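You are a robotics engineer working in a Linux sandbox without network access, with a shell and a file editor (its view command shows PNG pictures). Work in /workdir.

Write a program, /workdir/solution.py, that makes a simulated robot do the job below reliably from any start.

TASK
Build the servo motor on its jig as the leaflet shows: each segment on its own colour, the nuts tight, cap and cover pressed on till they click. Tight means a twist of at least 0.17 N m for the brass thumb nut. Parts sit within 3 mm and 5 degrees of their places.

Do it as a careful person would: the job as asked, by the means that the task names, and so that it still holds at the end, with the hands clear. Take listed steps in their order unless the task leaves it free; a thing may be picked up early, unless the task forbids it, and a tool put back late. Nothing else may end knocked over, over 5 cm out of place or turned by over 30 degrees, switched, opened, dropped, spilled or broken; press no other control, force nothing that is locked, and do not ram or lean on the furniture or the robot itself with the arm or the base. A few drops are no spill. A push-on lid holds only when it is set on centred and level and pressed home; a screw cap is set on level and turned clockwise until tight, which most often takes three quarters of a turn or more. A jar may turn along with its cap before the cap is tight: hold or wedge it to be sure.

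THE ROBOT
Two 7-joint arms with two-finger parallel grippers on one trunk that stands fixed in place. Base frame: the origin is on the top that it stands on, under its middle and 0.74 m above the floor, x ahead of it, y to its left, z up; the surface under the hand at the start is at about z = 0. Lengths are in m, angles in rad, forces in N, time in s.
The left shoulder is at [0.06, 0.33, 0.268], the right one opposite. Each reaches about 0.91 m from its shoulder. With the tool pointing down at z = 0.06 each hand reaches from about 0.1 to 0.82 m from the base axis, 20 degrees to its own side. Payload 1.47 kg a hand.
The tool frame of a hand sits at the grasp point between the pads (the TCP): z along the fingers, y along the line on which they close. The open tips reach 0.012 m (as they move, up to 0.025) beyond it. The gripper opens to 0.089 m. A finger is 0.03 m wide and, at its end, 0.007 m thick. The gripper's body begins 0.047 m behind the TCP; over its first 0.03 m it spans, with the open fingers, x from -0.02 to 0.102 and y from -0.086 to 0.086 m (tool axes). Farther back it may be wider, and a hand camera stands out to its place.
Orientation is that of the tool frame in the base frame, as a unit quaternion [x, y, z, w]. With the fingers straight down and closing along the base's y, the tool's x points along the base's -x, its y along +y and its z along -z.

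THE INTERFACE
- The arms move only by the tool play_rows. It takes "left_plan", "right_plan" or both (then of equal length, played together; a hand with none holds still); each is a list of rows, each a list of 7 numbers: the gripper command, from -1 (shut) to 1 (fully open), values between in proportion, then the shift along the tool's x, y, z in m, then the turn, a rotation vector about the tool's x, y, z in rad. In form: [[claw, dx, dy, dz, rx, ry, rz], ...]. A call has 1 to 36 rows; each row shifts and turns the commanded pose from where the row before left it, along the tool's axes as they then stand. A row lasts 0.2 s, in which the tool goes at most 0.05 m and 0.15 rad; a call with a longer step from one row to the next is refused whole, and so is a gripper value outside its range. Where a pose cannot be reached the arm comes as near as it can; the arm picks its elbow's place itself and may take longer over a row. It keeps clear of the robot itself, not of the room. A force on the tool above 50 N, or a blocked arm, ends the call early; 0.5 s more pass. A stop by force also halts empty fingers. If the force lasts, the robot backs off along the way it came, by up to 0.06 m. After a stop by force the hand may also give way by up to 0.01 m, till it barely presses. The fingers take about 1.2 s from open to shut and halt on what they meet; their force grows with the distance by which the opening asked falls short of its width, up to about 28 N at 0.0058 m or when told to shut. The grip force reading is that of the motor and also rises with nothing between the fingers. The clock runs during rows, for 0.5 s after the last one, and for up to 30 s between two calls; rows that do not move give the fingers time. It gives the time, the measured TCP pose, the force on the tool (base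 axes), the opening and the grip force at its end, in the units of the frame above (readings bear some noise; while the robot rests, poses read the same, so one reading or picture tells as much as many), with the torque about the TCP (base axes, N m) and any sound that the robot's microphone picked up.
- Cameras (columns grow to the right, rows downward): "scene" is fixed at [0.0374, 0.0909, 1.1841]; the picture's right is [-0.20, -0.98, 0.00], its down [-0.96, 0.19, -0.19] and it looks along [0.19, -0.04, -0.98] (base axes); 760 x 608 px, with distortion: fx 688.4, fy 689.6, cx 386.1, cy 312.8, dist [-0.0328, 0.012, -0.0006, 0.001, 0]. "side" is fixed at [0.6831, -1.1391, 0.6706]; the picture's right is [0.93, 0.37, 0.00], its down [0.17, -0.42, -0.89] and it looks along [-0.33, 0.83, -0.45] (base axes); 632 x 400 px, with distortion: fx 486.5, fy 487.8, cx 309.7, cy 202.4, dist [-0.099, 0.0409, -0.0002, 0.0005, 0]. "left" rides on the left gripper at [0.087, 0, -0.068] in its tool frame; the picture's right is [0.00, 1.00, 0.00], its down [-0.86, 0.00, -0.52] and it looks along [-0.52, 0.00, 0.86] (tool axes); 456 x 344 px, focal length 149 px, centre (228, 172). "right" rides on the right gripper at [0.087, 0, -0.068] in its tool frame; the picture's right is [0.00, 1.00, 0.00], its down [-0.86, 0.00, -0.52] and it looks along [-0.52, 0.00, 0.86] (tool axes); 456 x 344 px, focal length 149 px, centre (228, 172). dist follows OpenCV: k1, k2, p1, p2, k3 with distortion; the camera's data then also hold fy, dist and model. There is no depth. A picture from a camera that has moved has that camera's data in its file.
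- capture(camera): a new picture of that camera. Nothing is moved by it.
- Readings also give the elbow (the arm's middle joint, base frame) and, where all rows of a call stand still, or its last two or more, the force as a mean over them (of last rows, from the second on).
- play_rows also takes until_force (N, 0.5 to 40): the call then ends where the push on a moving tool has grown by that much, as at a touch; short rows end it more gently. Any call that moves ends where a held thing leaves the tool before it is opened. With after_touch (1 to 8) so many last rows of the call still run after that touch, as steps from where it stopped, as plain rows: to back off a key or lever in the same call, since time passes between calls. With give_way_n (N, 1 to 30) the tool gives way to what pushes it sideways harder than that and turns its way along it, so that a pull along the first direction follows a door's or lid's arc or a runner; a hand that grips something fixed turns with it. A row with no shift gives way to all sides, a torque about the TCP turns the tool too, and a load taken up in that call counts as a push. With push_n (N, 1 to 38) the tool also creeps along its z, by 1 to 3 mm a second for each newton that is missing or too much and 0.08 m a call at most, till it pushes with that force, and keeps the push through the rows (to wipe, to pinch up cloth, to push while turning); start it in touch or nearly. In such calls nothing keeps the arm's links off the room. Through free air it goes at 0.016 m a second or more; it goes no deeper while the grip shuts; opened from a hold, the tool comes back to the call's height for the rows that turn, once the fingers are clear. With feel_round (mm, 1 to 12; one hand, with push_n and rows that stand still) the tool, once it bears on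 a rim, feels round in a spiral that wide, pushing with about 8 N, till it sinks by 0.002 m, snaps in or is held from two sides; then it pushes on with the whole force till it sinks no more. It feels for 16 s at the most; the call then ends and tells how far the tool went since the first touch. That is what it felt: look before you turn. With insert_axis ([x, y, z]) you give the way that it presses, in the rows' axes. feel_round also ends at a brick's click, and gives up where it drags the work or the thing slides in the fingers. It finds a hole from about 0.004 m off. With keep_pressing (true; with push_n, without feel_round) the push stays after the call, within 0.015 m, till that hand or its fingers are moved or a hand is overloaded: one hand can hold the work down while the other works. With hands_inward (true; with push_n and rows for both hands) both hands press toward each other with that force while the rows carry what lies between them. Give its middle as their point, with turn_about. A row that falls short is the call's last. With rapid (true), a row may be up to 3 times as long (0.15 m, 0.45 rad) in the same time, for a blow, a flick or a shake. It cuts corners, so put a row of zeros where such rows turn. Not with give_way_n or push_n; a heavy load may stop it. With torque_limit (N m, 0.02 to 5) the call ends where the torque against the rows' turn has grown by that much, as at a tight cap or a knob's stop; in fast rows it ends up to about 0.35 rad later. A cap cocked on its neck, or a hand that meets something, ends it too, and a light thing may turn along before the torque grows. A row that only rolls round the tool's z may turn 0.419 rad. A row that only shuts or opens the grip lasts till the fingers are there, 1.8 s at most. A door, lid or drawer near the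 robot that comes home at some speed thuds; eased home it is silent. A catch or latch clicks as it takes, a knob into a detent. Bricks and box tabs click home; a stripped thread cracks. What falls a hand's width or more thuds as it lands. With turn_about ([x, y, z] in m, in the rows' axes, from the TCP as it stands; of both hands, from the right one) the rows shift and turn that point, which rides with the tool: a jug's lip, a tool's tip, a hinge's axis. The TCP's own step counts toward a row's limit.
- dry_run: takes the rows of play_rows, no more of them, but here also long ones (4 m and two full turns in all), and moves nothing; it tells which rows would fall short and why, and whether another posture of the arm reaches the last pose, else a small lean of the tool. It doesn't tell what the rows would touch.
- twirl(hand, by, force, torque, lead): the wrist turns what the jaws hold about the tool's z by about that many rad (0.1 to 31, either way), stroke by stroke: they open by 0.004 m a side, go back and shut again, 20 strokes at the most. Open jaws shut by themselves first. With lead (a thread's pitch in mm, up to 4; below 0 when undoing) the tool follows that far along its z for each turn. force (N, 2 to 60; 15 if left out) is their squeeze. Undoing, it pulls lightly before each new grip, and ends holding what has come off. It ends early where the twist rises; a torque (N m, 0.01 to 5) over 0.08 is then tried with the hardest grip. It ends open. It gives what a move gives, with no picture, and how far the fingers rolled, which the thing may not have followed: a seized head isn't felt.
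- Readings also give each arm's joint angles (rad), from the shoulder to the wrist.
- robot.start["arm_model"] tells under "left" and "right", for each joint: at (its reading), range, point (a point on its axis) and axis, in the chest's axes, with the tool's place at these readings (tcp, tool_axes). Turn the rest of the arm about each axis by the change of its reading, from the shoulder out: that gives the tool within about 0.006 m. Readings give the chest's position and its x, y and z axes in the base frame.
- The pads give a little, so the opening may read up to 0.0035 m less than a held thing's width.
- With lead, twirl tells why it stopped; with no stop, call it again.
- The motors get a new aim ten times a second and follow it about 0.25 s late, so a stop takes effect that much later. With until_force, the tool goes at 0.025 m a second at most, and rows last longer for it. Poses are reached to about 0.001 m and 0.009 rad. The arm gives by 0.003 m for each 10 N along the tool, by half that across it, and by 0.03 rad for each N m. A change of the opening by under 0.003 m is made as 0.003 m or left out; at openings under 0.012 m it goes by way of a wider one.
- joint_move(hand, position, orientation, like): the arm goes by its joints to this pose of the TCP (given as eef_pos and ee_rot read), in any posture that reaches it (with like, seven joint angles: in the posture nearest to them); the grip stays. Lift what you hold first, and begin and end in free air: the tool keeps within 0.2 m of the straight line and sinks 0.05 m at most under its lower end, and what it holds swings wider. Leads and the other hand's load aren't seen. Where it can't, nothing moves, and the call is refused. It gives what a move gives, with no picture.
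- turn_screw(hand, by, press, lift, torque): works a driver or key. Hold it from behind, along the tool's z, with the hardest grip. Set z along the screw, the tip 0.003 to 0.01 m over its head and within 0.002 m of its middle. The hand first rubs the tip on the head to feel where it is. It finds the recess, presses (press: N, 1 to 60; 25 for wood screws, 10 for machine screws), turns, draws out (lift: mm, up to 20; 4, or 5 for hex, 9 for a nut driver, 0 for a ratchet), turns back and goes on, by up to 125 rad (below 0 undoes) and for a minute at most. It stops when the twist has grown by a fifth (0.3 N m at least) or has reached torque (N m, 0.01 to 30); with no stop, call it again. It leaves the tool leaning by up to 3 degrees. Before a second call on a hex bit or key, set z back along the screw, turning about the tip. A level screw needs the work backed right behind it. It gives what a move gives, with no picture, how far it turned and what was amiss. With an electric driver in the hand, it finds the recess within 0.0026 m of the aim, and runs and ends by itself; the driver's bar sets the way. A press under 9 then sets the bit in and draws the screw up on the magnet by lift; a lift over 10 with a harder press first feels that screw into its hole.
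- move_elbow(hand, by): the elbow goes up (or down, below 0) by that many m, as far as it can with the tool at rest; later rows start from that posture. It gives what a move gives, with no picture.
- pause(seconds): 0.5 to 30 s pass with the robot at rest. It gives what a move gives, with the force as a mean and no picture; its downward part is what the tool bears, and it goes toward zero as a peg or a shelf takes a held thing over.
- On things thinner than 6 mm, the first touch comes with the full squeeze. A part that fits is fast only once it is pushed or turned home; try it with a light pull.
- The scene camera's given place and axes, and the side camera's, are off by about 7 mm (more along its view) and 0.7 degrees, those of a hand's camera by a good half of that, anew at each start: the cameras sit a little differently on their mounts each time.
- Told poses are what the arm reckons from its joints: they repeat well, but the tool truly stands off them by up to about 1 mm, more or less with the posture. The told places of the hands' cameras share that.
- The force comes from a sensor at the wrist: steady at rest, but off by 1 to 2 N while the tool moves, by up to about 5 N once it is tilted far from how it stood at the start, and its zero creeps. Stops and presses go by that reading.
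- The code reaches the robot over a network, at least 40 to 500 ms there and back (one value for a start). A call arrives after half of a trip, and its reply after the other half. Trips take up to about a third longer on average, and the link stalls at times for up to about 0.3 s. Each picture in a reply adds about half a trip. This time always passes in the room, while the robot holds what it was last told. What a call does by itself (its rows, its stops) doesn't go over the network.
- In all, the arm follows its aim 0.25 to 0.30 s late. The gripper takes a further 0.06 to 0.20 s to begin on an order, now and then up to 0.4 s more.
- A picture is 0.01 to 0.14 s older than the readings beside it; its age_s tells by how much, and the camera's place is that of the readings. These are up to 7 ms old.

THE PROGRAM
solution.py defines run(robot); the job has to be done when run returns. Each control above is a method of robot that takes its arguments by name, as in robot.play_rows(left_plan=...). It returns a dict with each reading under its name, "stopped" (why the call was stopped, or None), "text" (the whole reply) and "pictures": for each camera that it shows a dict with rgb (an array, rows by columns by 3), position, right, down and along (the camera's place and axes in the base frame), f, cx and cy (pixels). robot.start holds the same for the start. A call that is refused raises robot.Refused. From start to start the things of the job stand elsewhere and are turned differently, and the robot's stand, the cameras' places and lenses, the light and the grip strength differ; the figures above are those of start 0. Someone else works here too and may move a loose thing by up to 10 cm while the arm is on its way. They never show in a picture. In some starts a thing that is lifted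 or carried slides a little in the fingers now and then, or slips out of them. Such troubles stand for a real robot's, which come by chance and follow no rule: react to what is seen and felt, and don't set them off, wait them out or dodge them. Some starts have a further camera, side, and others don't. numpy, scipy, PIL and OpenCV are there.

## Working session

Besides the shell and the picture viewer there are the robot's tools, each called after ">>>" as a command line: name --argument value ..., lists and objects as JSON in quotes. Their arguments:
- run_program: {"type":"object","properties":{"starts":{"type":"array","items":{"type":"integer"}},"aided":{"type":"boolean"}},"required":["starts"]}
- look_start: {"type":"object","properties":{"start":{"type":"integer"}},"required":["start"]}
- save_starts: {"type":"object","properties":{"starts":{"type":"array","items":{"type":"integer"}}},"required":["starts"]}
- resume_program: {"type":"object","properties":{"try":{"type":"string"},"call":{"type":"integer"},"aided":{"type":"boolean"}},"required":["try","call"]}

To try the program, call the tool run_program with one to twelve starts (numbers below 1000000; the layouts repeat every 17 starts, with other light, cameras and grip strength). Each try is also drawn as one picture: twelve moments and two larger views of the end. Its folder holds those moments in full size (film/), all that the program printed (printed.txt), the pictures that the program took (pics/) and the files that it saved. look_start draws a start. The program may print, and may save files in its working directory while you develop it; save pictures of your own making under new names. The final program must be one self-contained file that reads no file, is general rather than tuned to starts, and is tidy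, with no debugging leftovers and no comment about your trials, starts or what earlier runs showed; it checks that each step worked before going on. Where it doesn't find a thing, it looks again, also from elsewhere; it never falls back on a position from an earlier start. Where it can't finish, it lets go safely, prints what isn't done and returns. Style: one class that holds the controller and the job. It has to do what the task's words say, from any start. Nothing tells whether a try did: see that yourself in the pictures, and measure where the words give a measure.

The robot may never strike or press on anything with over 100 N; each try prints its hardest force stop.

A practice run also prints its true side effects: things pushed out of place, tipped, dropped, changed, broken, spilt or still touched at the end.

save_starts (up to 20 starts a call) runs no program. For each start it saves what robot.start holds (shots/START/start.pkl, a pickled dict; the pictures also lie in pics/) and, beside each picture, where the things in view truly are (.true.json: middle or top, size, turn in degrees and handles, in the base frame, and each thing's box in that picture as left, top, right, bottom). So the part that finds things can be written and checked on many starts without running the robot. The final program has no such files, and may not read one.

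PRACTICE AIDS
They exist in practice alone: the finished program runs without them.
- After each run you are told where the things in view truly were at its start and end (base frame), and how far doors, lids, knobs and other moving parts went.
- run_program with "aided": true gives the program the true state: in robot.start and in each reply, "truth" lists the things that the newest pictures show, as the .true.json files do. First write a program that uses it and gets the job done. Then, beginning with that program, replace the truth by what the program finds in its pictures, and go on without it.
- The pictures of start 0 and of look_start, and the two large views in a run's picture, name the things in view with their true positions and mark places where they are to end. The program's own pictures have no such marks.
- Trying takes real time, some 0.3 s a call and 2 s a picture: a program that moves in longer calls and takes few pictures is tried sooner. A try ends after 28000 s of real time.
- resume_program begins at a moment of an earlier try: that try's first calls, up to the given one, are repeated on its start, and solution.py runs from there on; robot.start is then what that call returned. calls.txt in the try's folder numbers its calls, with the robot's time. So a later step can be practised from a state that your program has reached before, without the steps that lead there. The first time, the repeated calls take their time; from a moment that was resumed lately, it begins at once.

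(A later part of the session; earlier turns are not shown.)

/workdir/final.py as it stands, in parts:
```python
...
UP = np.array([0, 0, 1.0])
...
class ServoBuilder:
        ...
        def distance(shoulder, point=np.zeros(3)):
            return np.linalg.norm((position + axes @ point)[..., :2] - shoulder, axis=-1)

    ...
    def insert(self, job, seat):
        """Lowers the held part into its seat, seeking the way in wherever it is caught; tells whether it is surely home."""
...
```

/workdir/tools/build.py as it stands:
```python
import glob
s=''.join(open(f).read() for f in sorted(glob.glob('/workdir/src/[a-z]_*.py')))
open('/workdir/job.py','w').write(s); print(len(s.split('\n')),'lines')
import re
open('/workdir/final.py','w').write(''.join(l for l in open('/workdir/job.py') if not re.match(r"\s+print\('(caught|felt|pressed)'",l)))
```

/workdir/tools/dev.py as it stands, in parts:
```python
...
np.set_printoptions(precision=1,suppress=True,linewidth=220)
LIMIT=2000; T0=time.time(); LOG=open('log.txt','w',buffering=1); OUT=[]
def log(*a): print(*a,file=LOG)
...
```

```bash
cd /workdir; tail -20 runs/057_start6028/out.txt | sed 's/right hand//g; s/would fall short/short/g; s/span.*\] //' | cut -c1-110 | sed -n '6,15p'; sed -n '/take spacer/,$p' runs/059_start8003/log.txt | grep -v capture | head -18 | cut -c1-130 | tail -9; cat > /tmp/t3.py <<'E'
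import glob,re
n=0
for f in sorted(glob.glob('/workdir/runs/04[78]*/log.txt')+glob.glob('/workdir/runs/05[156]*/log.txt')):
    t=open(f,errors='ignore').read(); n+=1
    m=re.findall(r'## inspect (.*?) (?:left|right) shift \[ *0\. +0\.\] err \[ *(\S+) +(\S+) *\]',t)
    if m: print(f[14:27],[(k[:6],round(float(a)),round(float(b))) for k,a,b in m][:3],end='; ')
print(n)
E
python3 /tmp/t3.py
```

```text
0.5 -0.5 120 tcp 122 every row is in reach
0.5 -0.5 105 tcp 107 every row is in reach
0.5 -0.5 95 tcp 97 every row is in reach
0.5 -0.5 85 tcp 87  short: row 1, 2 (row 1: the arm would meet the robot's body; short by 0.005 m and 0.0 rad;
0.5 -0.5 78 tcp 80  short: row 1, 2 (row 1: the arm would meet the robot's body; short by 0.013 m and 0.017 ra
0.5 -0.7 120 tcp 126 every row is in reach
0.5 -0.7 105 tcp 111 every row is in reach
0.5 -0.7 95 tcp 101 every row is in reach
0.5 -0.7 85 tcp 91 every row is in reach
0.5 -0.7 78 tcp 84  short: row 1, 2 (row 1: the arm would meet the robot's body; short by 0.008 m and 0.0 rad;
778 t=1525 play_ r [ 119.  -237.3   50. ] y=-123 w=17.9 F=[0.5, -0.6, 0.0]   [1063] 
779 t=1526 play_ r [ 119.1 -237.1   50.1] y=-123 w=17.9 F=[0.6, -0.5, 0.1]   [1064] 
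780 t=1527 play_ r [ 119.5 -237.    43.2] y=-123 w=17.9 F=[0.5, -0.5, 0.1]   [1065] 
781 t=1528 play_ r [ 119.6 -237.5   35.1] y=-123 w=17.9 F=[0.5, -0.7, 0.0] {'until_force': 6}  [1066] 
782 t=1530 play_ r [ 119.7 -237.3   30.5] y=-123 w=17.9 F=[0.4, -0.6, 0.5] {'until_force': 3}  [1067] row 4: TOUCH
783 t=1531 play_ r [ 119.7 -237.3   30.5] y=-123 w=24.0 F=[0.6, -0.5, 0.2]   [1068] 
784 t=1532 play_ r [ 120.  -237.2   37.6] y=-123 w=24.0 F=[0.4, -0.5, 0.0]   [1068] 
785 t=1534 play_ r [ 119.5 -236.7   62.9] y=-123 w=24.0 F=[0.5, -0.2, -0.1]   [1069] 
## PLACED spacer [ 116.1 -242.4]
047_start2009 [('red se', 0, 4)]; 051_start2048 [('shield', 57, 40)]; 051_start2050 [('housin', -37, 38)]; 051_start2056 [('ring', 20, -58)]; 055_start6012 [('housin', -68, -15)]; 055_start6016 [('housin', 59, -8)]; 056_start6028 [('spacer', 86, 13)]; 42
```

```bash
cd /workdir; python3 - <<'E'
import sys; sys.path.insert(0,'/workdir/tools'); from ed import sub
sub('d', "distance(own, -0.03 * UP) - 0.015", "distance(own, -0.03 * UP) - 0.02")
E
python3 tools/build.py && cp final.py solution.py; sed -i 's/LIMIT=2000/LIMIT=5400/' tools/dev.py; rm -rf src_v9; cp -r src src_v9; grep -n "print" solution.py
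```

```text
1693 lines
1659:                print(trouble)
1680:            print('Not done:', ', '.join(missing + ['tightening the nuts'] * (not self.tight)))
1684:            print('The hand could not be moved clear.')
```

>>> run_program --starts '[7004,7005,7006,7007,7008,7009,7010,7011]'

```text
start 7004: the program ran to its end; ended at 4598 s after 2105 calls; force stops 0; side effects: none; picture: runs/060_start7004/film.png
truly, at the start (base frame, m): motor bearing middle [0.169, 0.106, 0.005], turned 122.0 degrees; motor bearing middle [0.465, 0.078, 0.005], turned -80.0 degrees; yellow stator segment middle [0.329, 0.353, 0.026], turned 98.0 degrees; green stator segment middle [0.44, -0.007, 0.026], turned -22.0 degrees; red stator segment middle [0.354, 0.257, 0.026], turned 170.0 degrees; yellow stator segment middle [0.247, 0.526, 0.026], turned -173.0 degrees; green stator segment middle [0.209, 0.354, 0.026], turned 116.0 degrees; red stator segment middle [0.291, 0.172, 0.026], turned -33.0 degrees; orange bus ring middle [0.452, 0.333, 0.005], turned 64.0 degrees; blue stator housing middle [0.151, -0.071, 0.034], turned -170.0 degrees; servo rotor middle [0.079, -0.17, 0.07], turned -94.0 degrees; front shield middle [0.426, -0.364, 0.014], turned 91.0 degrees; brown lip seal middle [0.292, -0.245, 0.005], turned -33.0 degrees; black shaft spacer middle [0.548, -0.343, 0.005], turned 97.0 degrees; toothed pulley middle [0.143, -0.433, 0.011], turned 170.0 degrees; brass thumb nut middle [0.248, -0.102, 0.007], turned -54.0 degrees
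truly, at the end (base frame, m): motor bearing middle [0.34, 0.0, 0.033], turned 169.0 degrees; motor bearing middle [0.34, 0.0, 0.097], turned 160.0 degrees; yellow stator segment middle [0.341, -0.032, 0.054], turned -90.0 degrees; green stator segment middle [0.367, -0.017, 0.054], turned -30.0 degrees; red stator segment middle [0.368, 0.015, 0.054], turned 30.0 degrees; yellow stator segment middle [0.34, 0.032, 0.054], turned 91.0 degrees; green stator segment middle [0.313, 0.016, 0.054], turned 150.0 degrees; red stator segment middle [0.313, -0.016, 0.054], turned -150.0 degrees; orange bus ring middle [0.34, 0.0, 0.08], turned 4.0 degrees; blue stator housing middle [0.151, -0.071, 0.034], turned -170.0 degrees; servo rotor middle [0.34, 0.0, 0.099], turned -125.0 degrees; front shield middle [0.426, -0.364, 0.014], turned 91.0 degrees; brown lip seal middle [0.34, 0.0, 0.107], turned -4.0 degrees; black shaft spacer middle [0.548, -0.343, 0.005], turned 97.0 degrees; toothed pulley middle [0.143, -0.433, 0.011], turned 170.0 degrees; brass thumb nut middle [0.313, -0.047, 0.112], turned -16.0 degrees
the seal is not in its place
the seal slipped out of the fingers
the seal is not to be felt where it was seen
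the fingers met something on their way to the seal
the seal is not to be felt where it was seen
the seal slipped out of the fingers
the seal slipped out of the fingers
the seal slipped out of the fingers
the seal slipped out of the fingers
the seal slipped out of the fingers
the seal is no longer where it was seen
the seal is no longer where it was seen
the seal is not to be felt where it was seen
the seal slipped out of the fingers
the seal slipped out of the fingers
the seal slipped out of the fingers
the seal slipped out of the fingers
the seal slipped out of the fingers
the seal slipped out of the fingers
the seal slipped out of the fingers
Not done: housing, shield, seal, spacer, pulley, cover, cap

start 7005: the program ran to its end; ended at 4525 s after 2187 calls; force stops 0; side effects: none; picture: runs/060_start7005/film.png
truly, at the start (base frame, m): motor bearing middle [0.415, 0.511, 0.005], turned 90.0 degrees; motor bearing middle [0.149, 0.433, 0.005], turned 52.0 degrees; yellow stator segment middle [0.256, 0.605, 0.026], turned -27.0 degrees; green stator segment middle [0.319, 0.46, 0.026], turned -93.0 degrees; red stator segment middle [0.386, 0.264, 0.026], turned -166.0 degrees; yellow stator segment middle [0.258, 0.251, 0.026], turned 132.0 degrees; green stator segment middle [0.341, 0.56, 0.026], turned 105.0 degrees; red stator segment middle [0.308, 0.315, 0.026], turned -146.0 degrees; orange bus ring middle [0.583, 0.515, 0.005], turned -129.0 degrees; blue stator housing middle [0.121, -0.12, 0.034], turned -114.0 degrees; servo rotor middle [0.274, -0.052, 0.07], turned -87.0 degrees; front shield middle [0.571, -0.186, 0.014], turned -148.0 degrees; brown lip seal middle [0.247, -0.371, 0.005], turned 78.0 degrees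; black shaft spacer middle [0.241, 0.089, 0.005], turned 29.0 degrees; toothed pulley middle [0.365, -0.288, 0.011], turned -151.0 degrees; brass thumb nut middle [0.433, 0.058, 0.007], turned 83.0 degrees
truly, at the end (base frame, m): motor bearing middle [0.34, 0.15, 0.033], turned 45.0 degrees; motor bearing middle [0.341, 0.15, 0.097], turned -32.0 degrees; yellow stator segment middle [0.34, 0.181, 0.054], turned 90.0 degrees; green stator segment middle [0.368, 0.133, 0.054], turned -31.0 degrees; red stator segment middle [0.367, 0.165, 0.054], turned 30.0 degrees; yellow stator segment middle [0.34, 0.118, 0.054], turned -92.0 degrees; green stator segment middle [0.313, 0.165, 0.054], turned 150.0 degrees; red stator segment middle [0.313, 0.135, 0.054], turned -149.0 degrees; orange bus ring middle [0.34, 0.15, 0.08], turned 153.0 degrees; blue stator housing middle [0.121, -0.12, 0.034], turned -114.0 degrees; servo rotor middle [0.34, 0.15, 0.099], turned -57.0 degrees; front shield middle [0.571, -0.186, 0.014], turned -148.0 degrees; brown lip seal middle [0.34, 0.15, 0.107], turned 139.0 degrees; black shaft spacer middle [0.241, 0.089, 0.005], turned 29.0 degrees; toothed pulley middle [0.365, -0.288, 0.011], turned -151.0 degrees; brass thumb nut middle [0.313, 0.103, 0.112], turned -18.0 degrees
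the seal is not in its place
the seal slipped out of the fingers
the fingers met something on their way to the seal
the seal slipped out of the fingers
the seal slipped out of the fingers
the fingers met something on their way to the seal
the seal slipped out of the fingers
the seal slipped out of the fingers
the seal slipped out of the fingers
the seal slipped out of the fingers
the fingers met something on their way to the seal
the seal slipped out of the fingers
the fingers met something on their way to the seal
the seal is no longer where it was seen
the seal slipped out of the fingers
the fingers met something on their way to the seal
the seal is not to be felt where it was seen
the seal slipped out of the fingers
the seal slipped out of the fingers
the seal slipped out of the fingers
Not done: housing, shield, seal, spacer, pulley, cover, cap

start 7006: the program ran to its end; ended at 3435 s after 1831 calls; force stops 0; side effects: none; picture: runs/060_start7006/film.png
truly, at the start (base frame, m): motor bearing middle [0.484, 0.38, 0.005], turned -80.0 degrees; motor bearing middle [0.327, 0.025, 0.005], turned 163.0 degrees; yellow stator segment middle [0.315, 0.113, 0.026], turned -75.0 degrees; green stator segment middle [0.434, 0.155, 0.026], turned 58.0 degrees; red stator segment middle [0.456, 0.043, 0.026], turned -122.0 degrees; yellow stator segment middle [0.385, 0.006, 0.026], turned 121.0 degrees; green stator segment middle [0.402, 0.329, 0.026], turned -2.0 degrees; red stator segment middle [0.157, 0.081, 0.026], turned 82.0 degrees; orange bus ring middle [0.615, 0.306, 0.005], turned 141.0 degrees; blue stator housing middle [0.397, -0.437, 0.034], turned 170.0 degrees; servo rotor middle [0.295, -0.313, 0.07], turned -175.0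 degrees; front shield middle [0.437, -0.573, 0.014], turned 89.0 degrees; brown lip seal middle [0.305, -0.5, 0.005], turned -7.0 degrees; black shaft spacer middle [0.229, -0.229, 0.005], turned 91.0 degrees; toothed pulley middle [0.221, -0.381, 0.011], turned -20.0 degrees; brass thumb nut middle [0.154, -0.161, 0.007], turned 178.0 degrees
truly, at the end (base frame, m): motor bearing middle [0.34, -0.1, 0.033], turned -97.0 degrees; motor bearing middle [0.34, -0.1, 0.097], turned 147.0 degrees; yellow stator segment middle [0.34, -0.132, 0.054], turned -91.0 degrees; green stator segment middle [0.367, -0.116, 0.054], turned -29.0 degrees; red stator segment middle [0.312, -0.116, 0.054], turned -150.0 degrees; yellow stator segment middle [0.34, -0.068, 0.054], turned 88.0 degrees; green stator segment middle [0.313, -0.084, 0.054], turned 149.0 degrees; red stator segment middle [0.368, -0.085, 0.054], turned 30.0 degrees; orange bus ring middle [0.34, -0.1, 0.08], turned 81.0 degrees; blue stator housing middle [0.397, -0.437, 0.034], turned 170.0 degrees; servo rotor middle [0.34, -0.1, 0.099], turned -130.0 degrees; front shield middle [0.437, -0.573, 0.014], turned 89.0 degrees; brown lip seal middle [0.34, -0.1, 0.107], turned 54.0 degrees; black shaft spacer middle [0.229, -0.229, 0.005], turned 91.0 degrees; toothed pulley middle [0.221, -0.381, 0.011], turned -20.0 degrees; brass thumb nut middle [0.313, -0.147, 0.112], turned 139.0 degrees
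the nut slipped out of the fingers
the seal is not in its place
the seal is not to be felt where it was seen
the seal slipped out of the fingers
the seal is no longer where it was seen
the seal is no longer where it was seen
the fingers met something on their way to the seal
the seal is not to be felt where it was seen
the seal slipped out of the fingers
the seal is no longer where it was seen
the fingers met something on their way to the seal
the seal is no longer where it was seen
the seal slipped out of the fingers
the seal slipped out of the fingers
the seal is no longer where it was seen
the seal slipped out of the fingers
the seal slipped out of the fingers
the seal slipped out of the fingers
the seal slipped out of the fingers
the seal slipped out of the fingers
the seal slipped out of the fingers
Not done: housing, shield, seal, spacer, pulley, cover, cap

start 7007: the program ran to its end; ended at 3774 s after 1932 calls; force stops 0; side effects: none; picture: runs/060_start7007/film.png
truly, at the start (base frame, m): motor bearing middle [0.431, 0.144, 0.005], turned 0.0 degrees; motor bearing middle [0.163, 0.236, 0.005], turned -167.0 degrees; yellow stator segment middle [0.325, -0.006, 0.026], turned 120.0 degrees; green stator segment middle [0.079, 0.139, 0.026], turned 47.0 degrees; red stator segment middle [0.626, 0.297, 0.026], turned -114.0 degrees; yellow stator segment middle [0.137, -0.096, 0.026], turned -169.0 degrees; green stator segment middle [0.287, 0.052, 0.026], turned -25.0 degrees; red stator segment middle [0.434, -0.004, 0.026], turned -159.0 degrees; orange bus ring middle [0.317, 0.163, 0.005], turned -6.0 degrees; blue stator housing middle [0.448, -0.464, 0.034], turned -68.0 degrees; servo rotor middle [0.3, -0.512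, 0.07], turned 10.0 degrees; front shield middle [0.391, -0.624, 0.014], turned -24.0 degrees; brown lip seal middle [0.194, -0.125, 0.005], turned 18.0 degrees; black shaft spacer middle [0.323, -0.249, 0.005], turned 143.0 degrees; toothed pulley middle [0.24, -0.35, 0.011], turned 11.0 degrees; brass thumb nut middle [0.312, -0.294, 0.007], turned -2.0 degrees
truly, at the end (base frame, m): motor bearing middle [0.34, -0.15, 0.033], turned -45.0 degrees; motor bearing middle [0.34, -0.15, 0.097], turned -114.0 degrees; yellow stator segment middle [0.339, -0.182, 0.054], turned -90.0 degrees; green stator segment middle [0.313, -0.134, 0.054], turned 150.0 degrees; red stator segment middle [0.313, -0.166, 0.054], turned -149.0 degrees; yellow stator segment middle [0.34, -0.118, 0.054], turned 90.0 degrees; green stator segment middle [0.368, -0.166, 0.054], turned -31.0 degrees; red stator segment middle [0.368, -0.134, 0.054], turned 31.0 degrees; orange bus ring middle [0.34, -0.15, 0.08], turned -36.0 degrees; blue stator housing middle [0.448, -0.464, 0.034], turned -68.0 degrees; servo rotor middle [0.34, -0.15, 0.099], turned 71.0 degrees; front shield middle [0.391, -0.624, 0.014], turned -24.0 degrees; brown lip seal middle [0.34, -0.15, 0.107], turned 6.0 degrees; black shaft spacer middle [0.323, -0.249, 0.005], turned 143.0 degrees; toothed pulley middle [0.24, -0.35, 0.011], turned 11.0 degrees; brass thumb nut middle [0.313, -0.103, 0.112], turned 70.0 degrees
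the seal is not in its place
the seal slipped out of the fingers
the seal is no longer where it was seen
the seal is no longer where it was seen
the seal slipped out of the fingers
the seal slipped out of the fingers
the fingers met something on their way to the seal
the seal is not to be felt where it was seen
the seal slipped out of the fingers
the fingers met something on their way to the seal
the seal is not to be felt where it was seen
the seal slipped out of the fingers
the fingers met something on their way to the seal
the seal slipped out of the fingers
the seal slipped out of the fingers
the seal is not in its place
the seal slipped out of the fingers
the seal is no longer where it was seen
the seal slipped out of the fingers
the seal slipped out of the fingers
Not done: housing, shield, seal, spacer, pulley, cover, cap

start 7008: the program ran to its end; ended at 3546 s after 1719 calls; force stops 0; side effects: none; picture: runs/060_start7008/film.png
truly, at the start (base frame, m): motor bearing middle [0.167, -0.233, 0.005], turned -167.0 degrees; motor bearing middle [0.298, -0.307, 0.005], turned -131.0 degrees; yellow stator segment middle [0.232, -0.075, 0.026], turned -77.0 degrees; green stator segment middle [0.367, -0.323, 0.026], turned 170.0 degrees; red stator segment middle [0.346, 0.259, 0.026], turned 37.0 degrees; yellow stator segment middle [0.266, 0.012, 0.026], turned 158.0 degrees; green stator segment middle [0.281, -0.137, 0.026], turned -7.0 degrees; red stator segment middle [0.288, 0.078, 0.026], turned -152.0 degrees; orange bus ring middle [0.114, 0.183, 0.005], turned 29.0 degrees; blue stator housing middle [0.666, -0.354, 0.034], turned -44.0 degrees; servo rotor middle [0.779, -0.413, 0.07], turned 80.0 degrees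; front shield middle [0.687, -0.62, 0.014], turned -158.0 degrees; brown lip seal middle [0.594, -0.564, 0.005], turned 151.0 degrees; black shaft spacer middle [0.359, -0.447, 0.005], turned 10.0 degrees; toothed pulley middle [0.427, -0.559, 0.011], turned 103.0 degrees; brass thumb nut middle [0.511, -0.331, 0.007], turned -120.0 degrees
truly, at the end (base frame, m): motor bearing middle [0.417, -0.22, 0.097], turned 161.0 degrees; motor bearing middle [0.417, -0.219, 0.033], turned -92.0 degrees; yellow stator segment middle [0.44, -0.242, 0.054], turned -45.0 degrees; green stator segment middle [0.448, -0.211, 0.054], turned 16.0 degrees; red stator segment middle [0.425, -0.189, 0.054], turned 76.0 degrees; yellow stator segment middle [0.394, -0.196, 0.054], turned 136.0 degrees; green stator segment middle [0.386, -0.227, 0.054], turned -166.0 degrees; red stator segment middle [0.409, -0.25, 0.054], turned -104.0 degrees; orange bus ring middle [0.417, -0.219, 0.08], turned -90.0 degrees; blue stator housing middle [0.666, -0.354, 0.034], turned -44.0 degrees; servo rotor middle [0.417, -0.219, 0.099], turned -115.0 degrees; front shield middle [0.687, -0.62, 0.014], turned -158.0 degrees; brown lip seal middle [0.417, -0.219, 0.107], turned -164.0 degrees; black shaft spacer middle [0.359, -0.447, 0.005], turned 10.0 degrees; toothed pulley middle [0.427, -0.559, 0.011], turned 103.0 degrees; brass thumb nut middle [0.455, -0.181, 0.112], turned -96.0 degrees
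the bearing slipped out of the fingers
the seal is not in its place
no hand can take the seal
no hand can take the seal
no hand can take the seal
no hand can take the seal
no hand can take the seal
no hand can take the seal
the seal is no longer where it was seen
no hand can take the seal
the seal is not to be felt where it was seen
no hand can take the seal
no hand can take the seal
no hand can take the seal
no hand can take the seal
the fingers met something on their way to the seal
the seal is not to be felt where it was seen
the seal is not to be felt where it was seen
no hand can take the seal
no hand can take the seal
no hand can take the seal
Not done: housing, shield, seal, spacer, pulley, cover, cap

start 7009: the program ran to its end; ended at 5174 s after 2262 calls; force stops 0; side effects: none; picture: runs/060_start7009/film.png
truly, at the start (base frame, m): motor bearing middle [0.487, 0.329, 0.005], turned 20.0 degrees; motor bearing middle [0.228, 0.028, 0.005], turned -48.0 degrees; yellow stator segment middle [0.332, -0.252, 0.026], turned -64.0 degrees; green stator segment middle [0.161, -0.018, 0.026], turned -78.0 degrees; red stator segment middle [0.502, 0.123, 0.026], turned -104.0 degrees; yellow stator segment middle [0.23, 0.129, 0.026], turned 116.0 degrees; green stator segment middle [0.31, 0.288, 0.026], turned -77.0 degrees; red stator segment middle [0.351, -0.047, 0.026], turned -63.0 degrees; orange bus ring middle [0.544, 0.218, 0.005], turned 119.0 degrees; blue stator housing middle [0.424, -0.445, 0.034], turned 40.0 degrees; servo rotor middle [0.312, -0.403, 0.07], turned -32.0 degrees; front shield middle [0.46, -0.625, 0.014], turned 162.0 degrees; brown lip seal middle [0.103, -0.527, 0.005], turned -104.0 degrees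; black shaft spacer middle [0.481, -0.326, 0.005], turned 116.0 degrees; toothed pulley middle [0.291, -0.521, 0.011], turned 92.0 degrees; brass thumb nut middle [0.432, -0.204, 0.007], turned 39.0 degrees
truly, at the end (base frame, m): motor bearing middle [0.34, -0.15, 0.033], turned 5.0 degrees; motor bearing middle [0.34, -0.15, 0.097], turned -64.0 degrees; yellow stator segment middle [0.34, -0.118, 0.054], turned 89.0 degrees; green stator segment middle [0.367, -0.166, 0.054], turned -28.0 degrees; red stator segment middle [0.313, -0.166, 0.054], turned -148.0 degrees; yellow stator segment middle [0.34, -0.182, 0.054], turned -91.0 degrees; green stator segment middle [0.313, -0.134, 0.054], turned 152.0 degrees; red stator segment middle [0.367, -0.135, 0.054], turned 31.0 degrees; orange bus ring middle [0.327, -0.154, 0.082], turned 84.0 degrees; blue stator housing middle [0.424, -0.445, 0.034], turned 40.0 degrees; servo rotor middle [0.34, -0.15, 0.099], turned 11.0 degrees; front shield middle [0.46, -0.625, 0.014], turned 162.0 degrees; brown lip seal middle [0.34, -0.15, 0.107], turned 15.0 degrees; black shaft spacer middle [0.481, -0.326, 0.005], turned 116.0 degrees; toothed pulley middle [0.291, -0.521, 0.011], turned 92.0 degrees; brass thumb nut middle [0.313, -0.197, 0.112], turned -48.0 degrees
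the yellow segment does not go into its place
the nut slipped out of the fingers
the nut slipped out of the fingers
the nut slipped out of the fingers
the seal is not in its place
the seal slipped out of the fingers
the fingers met something on their way to the seal
the seal slipped out of the fingers
the seal slipped out of the fingers
the seal slipped out of the fingers
the fingers met something on their way to the seal
the fingers met something on their way to the seal
the seal is not to be felt where it was seen
the fingers met something on their way to the seal
the seal slipped out of the fingers
the fingers met something on their way to the seal
the seal is not to be felt where it was seen
the seal slipped out of the fingers
the seal slipped out of the fingers
the seal slipped out of the fingers
the fingers met something on their way to the seal
the seal slipped out of the fingers
the seal is no longer where it was seen
the seal slipped out of the fingers
Not done: housing, shield, seal, spacer, pulley, cover, cap

start 7010: the program ran to its end; ended at 4736 s after 2362 calls; force stops 0; side effects: none; picture: runs/060_start7010/film.png
truly, at the start (base frame, m): motor bearing middle [0.175, 0.358, 0.005], turned 65.0 degrees; motor bearing middle [0.54, 0.484, 0.005], turned -171.0 degrees; yellow stator segment middle [0.34, 0.107, 0.026], turned 165.0 degrees; green stator segment middle [0.427, -0.118, 0.026], turned 59.0 degrees; red stator segment middle [0.229, 0.071, 0.026], turned -9.0 degrees; yellow stator segment middle [0.497, 0.397, 0.026], turned 88.0 degrees; green stator segment middle [0.306, 0.203, 0.026], turned 176.0 degrees; red stator segment middle [0.415, 0.168, 0.026], turned -73.0 degrees; orange bus ring middle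 [0.572, 0.276, 0.005], turned 96.0 degrees; blue stator housing middle [0.316, -0.242, 0.034], turned 76.0 degrees; servo rotor middle [0.166, -0.152, 0.07], turned -112.0 degrees; front shield middle [0.14, -0.477, 0.014], turned 134.0 degrees; brown lip seal middle [0.458, -0.286, 0.005], turned 68.0 degrees; black shaft spacer middle [0.226, -0.317, 0.005], turned 2.0 degrees; toothed pulley middle [0.396, -0.42, 0.011], turned 67.0 degrees; brass thumb nut middle [0.231, -0.031, 0.007], turned 134.0 degrees
truly, at the end (base frame, m): motor bearing middle [0.341, -0.05, 0.097], turned -11.0 degrees; yellow stator segment middle [0.34, -0.018, 0.054], turned 90.0 degrees; green stator segment middle [0.313, -0.034, 0.054], turned 149.0 degrees; red stator segment middle [0.367, -0.034, 0.054], turned 31.0 degrees; yellow stator segment middle [0.34, -0.082, 0.054], turned -91.0 degrees; green stator segment middle [0.368, -0.066, 0.054], turned -30.0 degrees; red stator segment middle [0.313, -0.066, 0.054], turned -149.0 degrees; orange bus ring middle [0.34, -0.05, 0.08], turned 30.0 degrees; blue stator housing middle [0.316, -0.242, 0.034], turned 76.0 degrees; servo rotor middle [0.34, -0.05, 0.099], turned -128.0 degrees; front shield middle [0.14, -0.477, 0.014], turned 134.0 degrees; brown lip seal middle [0.34, -0.05, 0.107], turned 139.0 degrees; black shaft spacer middle [0.226, -0.317, 0.005], turned 2.0 degrees; toothed pulley middle [0.396, -0.42, 0.011], turned 67.0 degrees; brass thumb nut middle [0.313, -0.003, 0.112], turned 57.0 degrees; brass thumb nut middle [0.394, -0.05, 0.112], turned 77.0 degrees
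the seal is not in its place
the seal slipped out of the fingers
the seal slipped out of the fingers
the seal is not to be felt where it was seen
the seal slipped out of the fingers
the seal slipped out of the fingers
the seal slipped out of the fingers
the fingers met something on their way to the seal
the seal is not to be felt where it was seen
the seal slipped out of the fingers
the fingers met something on their way to the seal
the seal is not to be felt where it was seen
the seal slipped out of the fingers
the seal slipped out of the fingers
the fingers met something on their way to the seal
the seal slipped out of the fingers
the seal slipped out of the fingers
the fingers met something on their way to the seal
the fingers did not close on the seal
the seal is not to be felt where it was seen
Not done: housing, shield, seal, spacer, pulley, cover, cap

start 7011: the program ran to its end; ended at 5736 s after 2411 calls; force stops 0; side effects: none; picture: runs/060_start7011/film.png
truly, at the start (base frame, m): motor bearing middle [0.363, -0.122, 0.005], turned -96.0 degrees; motor bearing middle [0.181, -0.057, 0.005], turned -23.0 degrees; yellow stator segment middle [0.264, 0.297, 0.026], turned 68.0 degrees; green stator segment middle [0.255, -0.08, 0.026], turned 5.0 degrees; red stator segment middle [0.293, 0.159, 0.026], turned -18.0 degrees; yellow stator segment middle [0.437, -0.18, 0.026], turned 167.0 degrees; green stator segment middle [0.34, -0.055, 0.026], turned 33.0 degrees; red stator segment middle [0.199, -0.25, 0.026], turned -99.0 degrees; orange bus ring middle [0.474, 0.098, 0.005], turned -50.0 degrees; blue stator housing middle [0.214, -0.446, 0.034], turned -51.0 degrees; servo rotor middle [0.346, -0.581, 0.07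], turned 140.0 degrees; front shield middle [0.485, -0.609, 0.014], turned -1.0 degrees; brown lip seal middle [0.281, -0.348, 0.005], turned -128.0 degrees; black shaft spacer middle [0.151, -0.703, 0.005], turned 81.0 degrees; toothed pulley middle [0.373, -0.759, 0.011], turned 178.0 degrees; brass thumb nut middle [0.235, -0.639, 0.007], turned 48.0 degrees
truly, at the end (base frame, m): motor bearing middle [0.34, -0.25, 0.097], turned -162.0 degrees; motor bearing middle [0.34, -0.25, 0.033], turned -50.0 degrees; yellow stator segment middle [0.34, -0.281, 0.054], turned -90.0 degrees; green stator segment middle [0.368, -0.266, 0.054], turned -30.0 degrees; red stator segment middle [0.313, -0.266, 0.054], turned -150.0 degrees; yellow stator segment middle [0.34, -0.218, 0.054], turned 91.0 degrees; green stator segment middle [0.313, -0.234, 0.054], turned 150.0 degrees; red stator segment middle [0.368, -0.234, 0.054], turned 29.0 degrees; orange bus ring middle [0.34, -0.25, 0.08], turned -94.0 degrees; blue stator housing middle [0.214, -0.446, 0.034], turned -51.0 degrees; servo rotor middle [0.34, -0.25, 0.099], turned -159.0 degrees; front shield middle [0.485, -0.609, 0.014], turned -1.0 degrees; brown lip seal middle [0.34, -0.25, 0.107], turned -65.0 degrees; black shaft spacer middle [0.151, -0.703, 0.005], turned 81.0 degrees; toothed pulley middle [0.373, -0.759, 0.011], turned 178.0 degrees; brass thumb nut middle [0.313, -0.203, 0.112], turned 68.0 degrees
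the seal is not in its place
the fingers met something on their way to the seal
the seal is not to be felt where it was seen
the seal slipped out of the fingers
the seal slipped out of the fingers
the seal slipped out of the fingers
the seal slipped out of the fingers
the seal slipped out of the fingers
the seal slipped out of the fingers
the fingers met something on their way to the seal
the seal is not to be felt where it was seen
the seal slipped out of the fingers
the seal is not to be felt where it was seen
the seal slipped out of the fingers
the seal slipped out of the fingers
the seal slipped out of the fingers
the seal slipped out of the fingers
the seal slipped out of the fingers
the seal is not in its place
the seal slipped out of the fingers
Not done: housing, shield, seal, spacer, pulley, cover, cap
```

```bash
cd /workdir; grep -n "place" src/c_hand.py src/f_job.py | head -80
```

```text
src/c_hand.py:169:def tops_near(blocks, places, reach):
src/c_hand.py:170:    """For each place the height of the tallest block within this level distance."""
src/c_hand.py:171:    tops = np.zeros(places.shape[:-1])
src/c_hand.py:173:        tops = np.maximum(tops, (gaps_beside(block[None], places)[..., 0] < reach) * block[5])
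src/c_hand.py:202:                  release=(release or foot) * MM, clicks=clicks, probes=probes, place=(*at, foot))
src/f_job.py:46:        """Open places on the mat, well apart: a few that both arms reach and a few that suit one of them."""
src/f_job.py:54:        return [place for place in chosen if gaps_beside(self.obstacles(without), place).min() > 30 * MM] or chosen[:1]
src/f_job.py:57:        """A way to move one of the parts to an open place from which it can be brought to the jig, or None."""
src/f_job.py:61:            for place in self.free_spots(home[:2], part):
src/f_job.py:64:                    part.pose, part.foot = np.r_[place, yaw], 0
src/f_job.py:66:                    options += [(onward.cost + 2.5 + 2 * norm(place - home[:2]), yaw)] if onward else []
src/f_job.py:70:                        seats = [np.r_[place, yaw + angle] for angle in turns_of(part.model)]
src/f_job.py:120:        """Sets the fingertips on a part and draws it to another place, where it has to be looked for."""
src/f_job.py:136:        """Opens the fingers a little and enters the part in a list at its new place."""
src/f_job.py:164:            seats = [np.r_[place, yaw] for place in self.free_spots(here) for yaw in ANY_YAW]
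src/f_job.py:170:        """What to do next with one of these parts; one that rests on or against the jig first goes to an open place."""
src/f_job.py:172:        leaning = first.fallen and self.from_plate(placed(first.model.outline, first.pose)).min() < MM
src/f_job.py:194:        """Ends holding a part for this step, after standing it up or moving it to an open place if need be; gives its seat."""
src/f_job.py:237:                    raise RuntimeError(f'the {job.kind} slid off its place')
src/f_job.py:245:        raise RuntimeError(f'the {job.kind} does not go into its place')
src/f_job.py:273:        """Feels for the top of a part that should be in its place, and presses it home where it needs that."""
src/f_job.py:292:            raise RuntimeError(f'the {job.kind} is not in its place')
src/f_job.py:295:        """One try at one step; a part that may be in its place already, from an earlier try or by a fall, is only felt for."""
src/f_job.py:314:        self.done.add(job.place)
src/f_job.py:369:        filled = [pocket for pocket in range(6) if self.segment_step(pocket, []).place in self.done]
src/f_job.py:376:            if job.place not in self.done:
```

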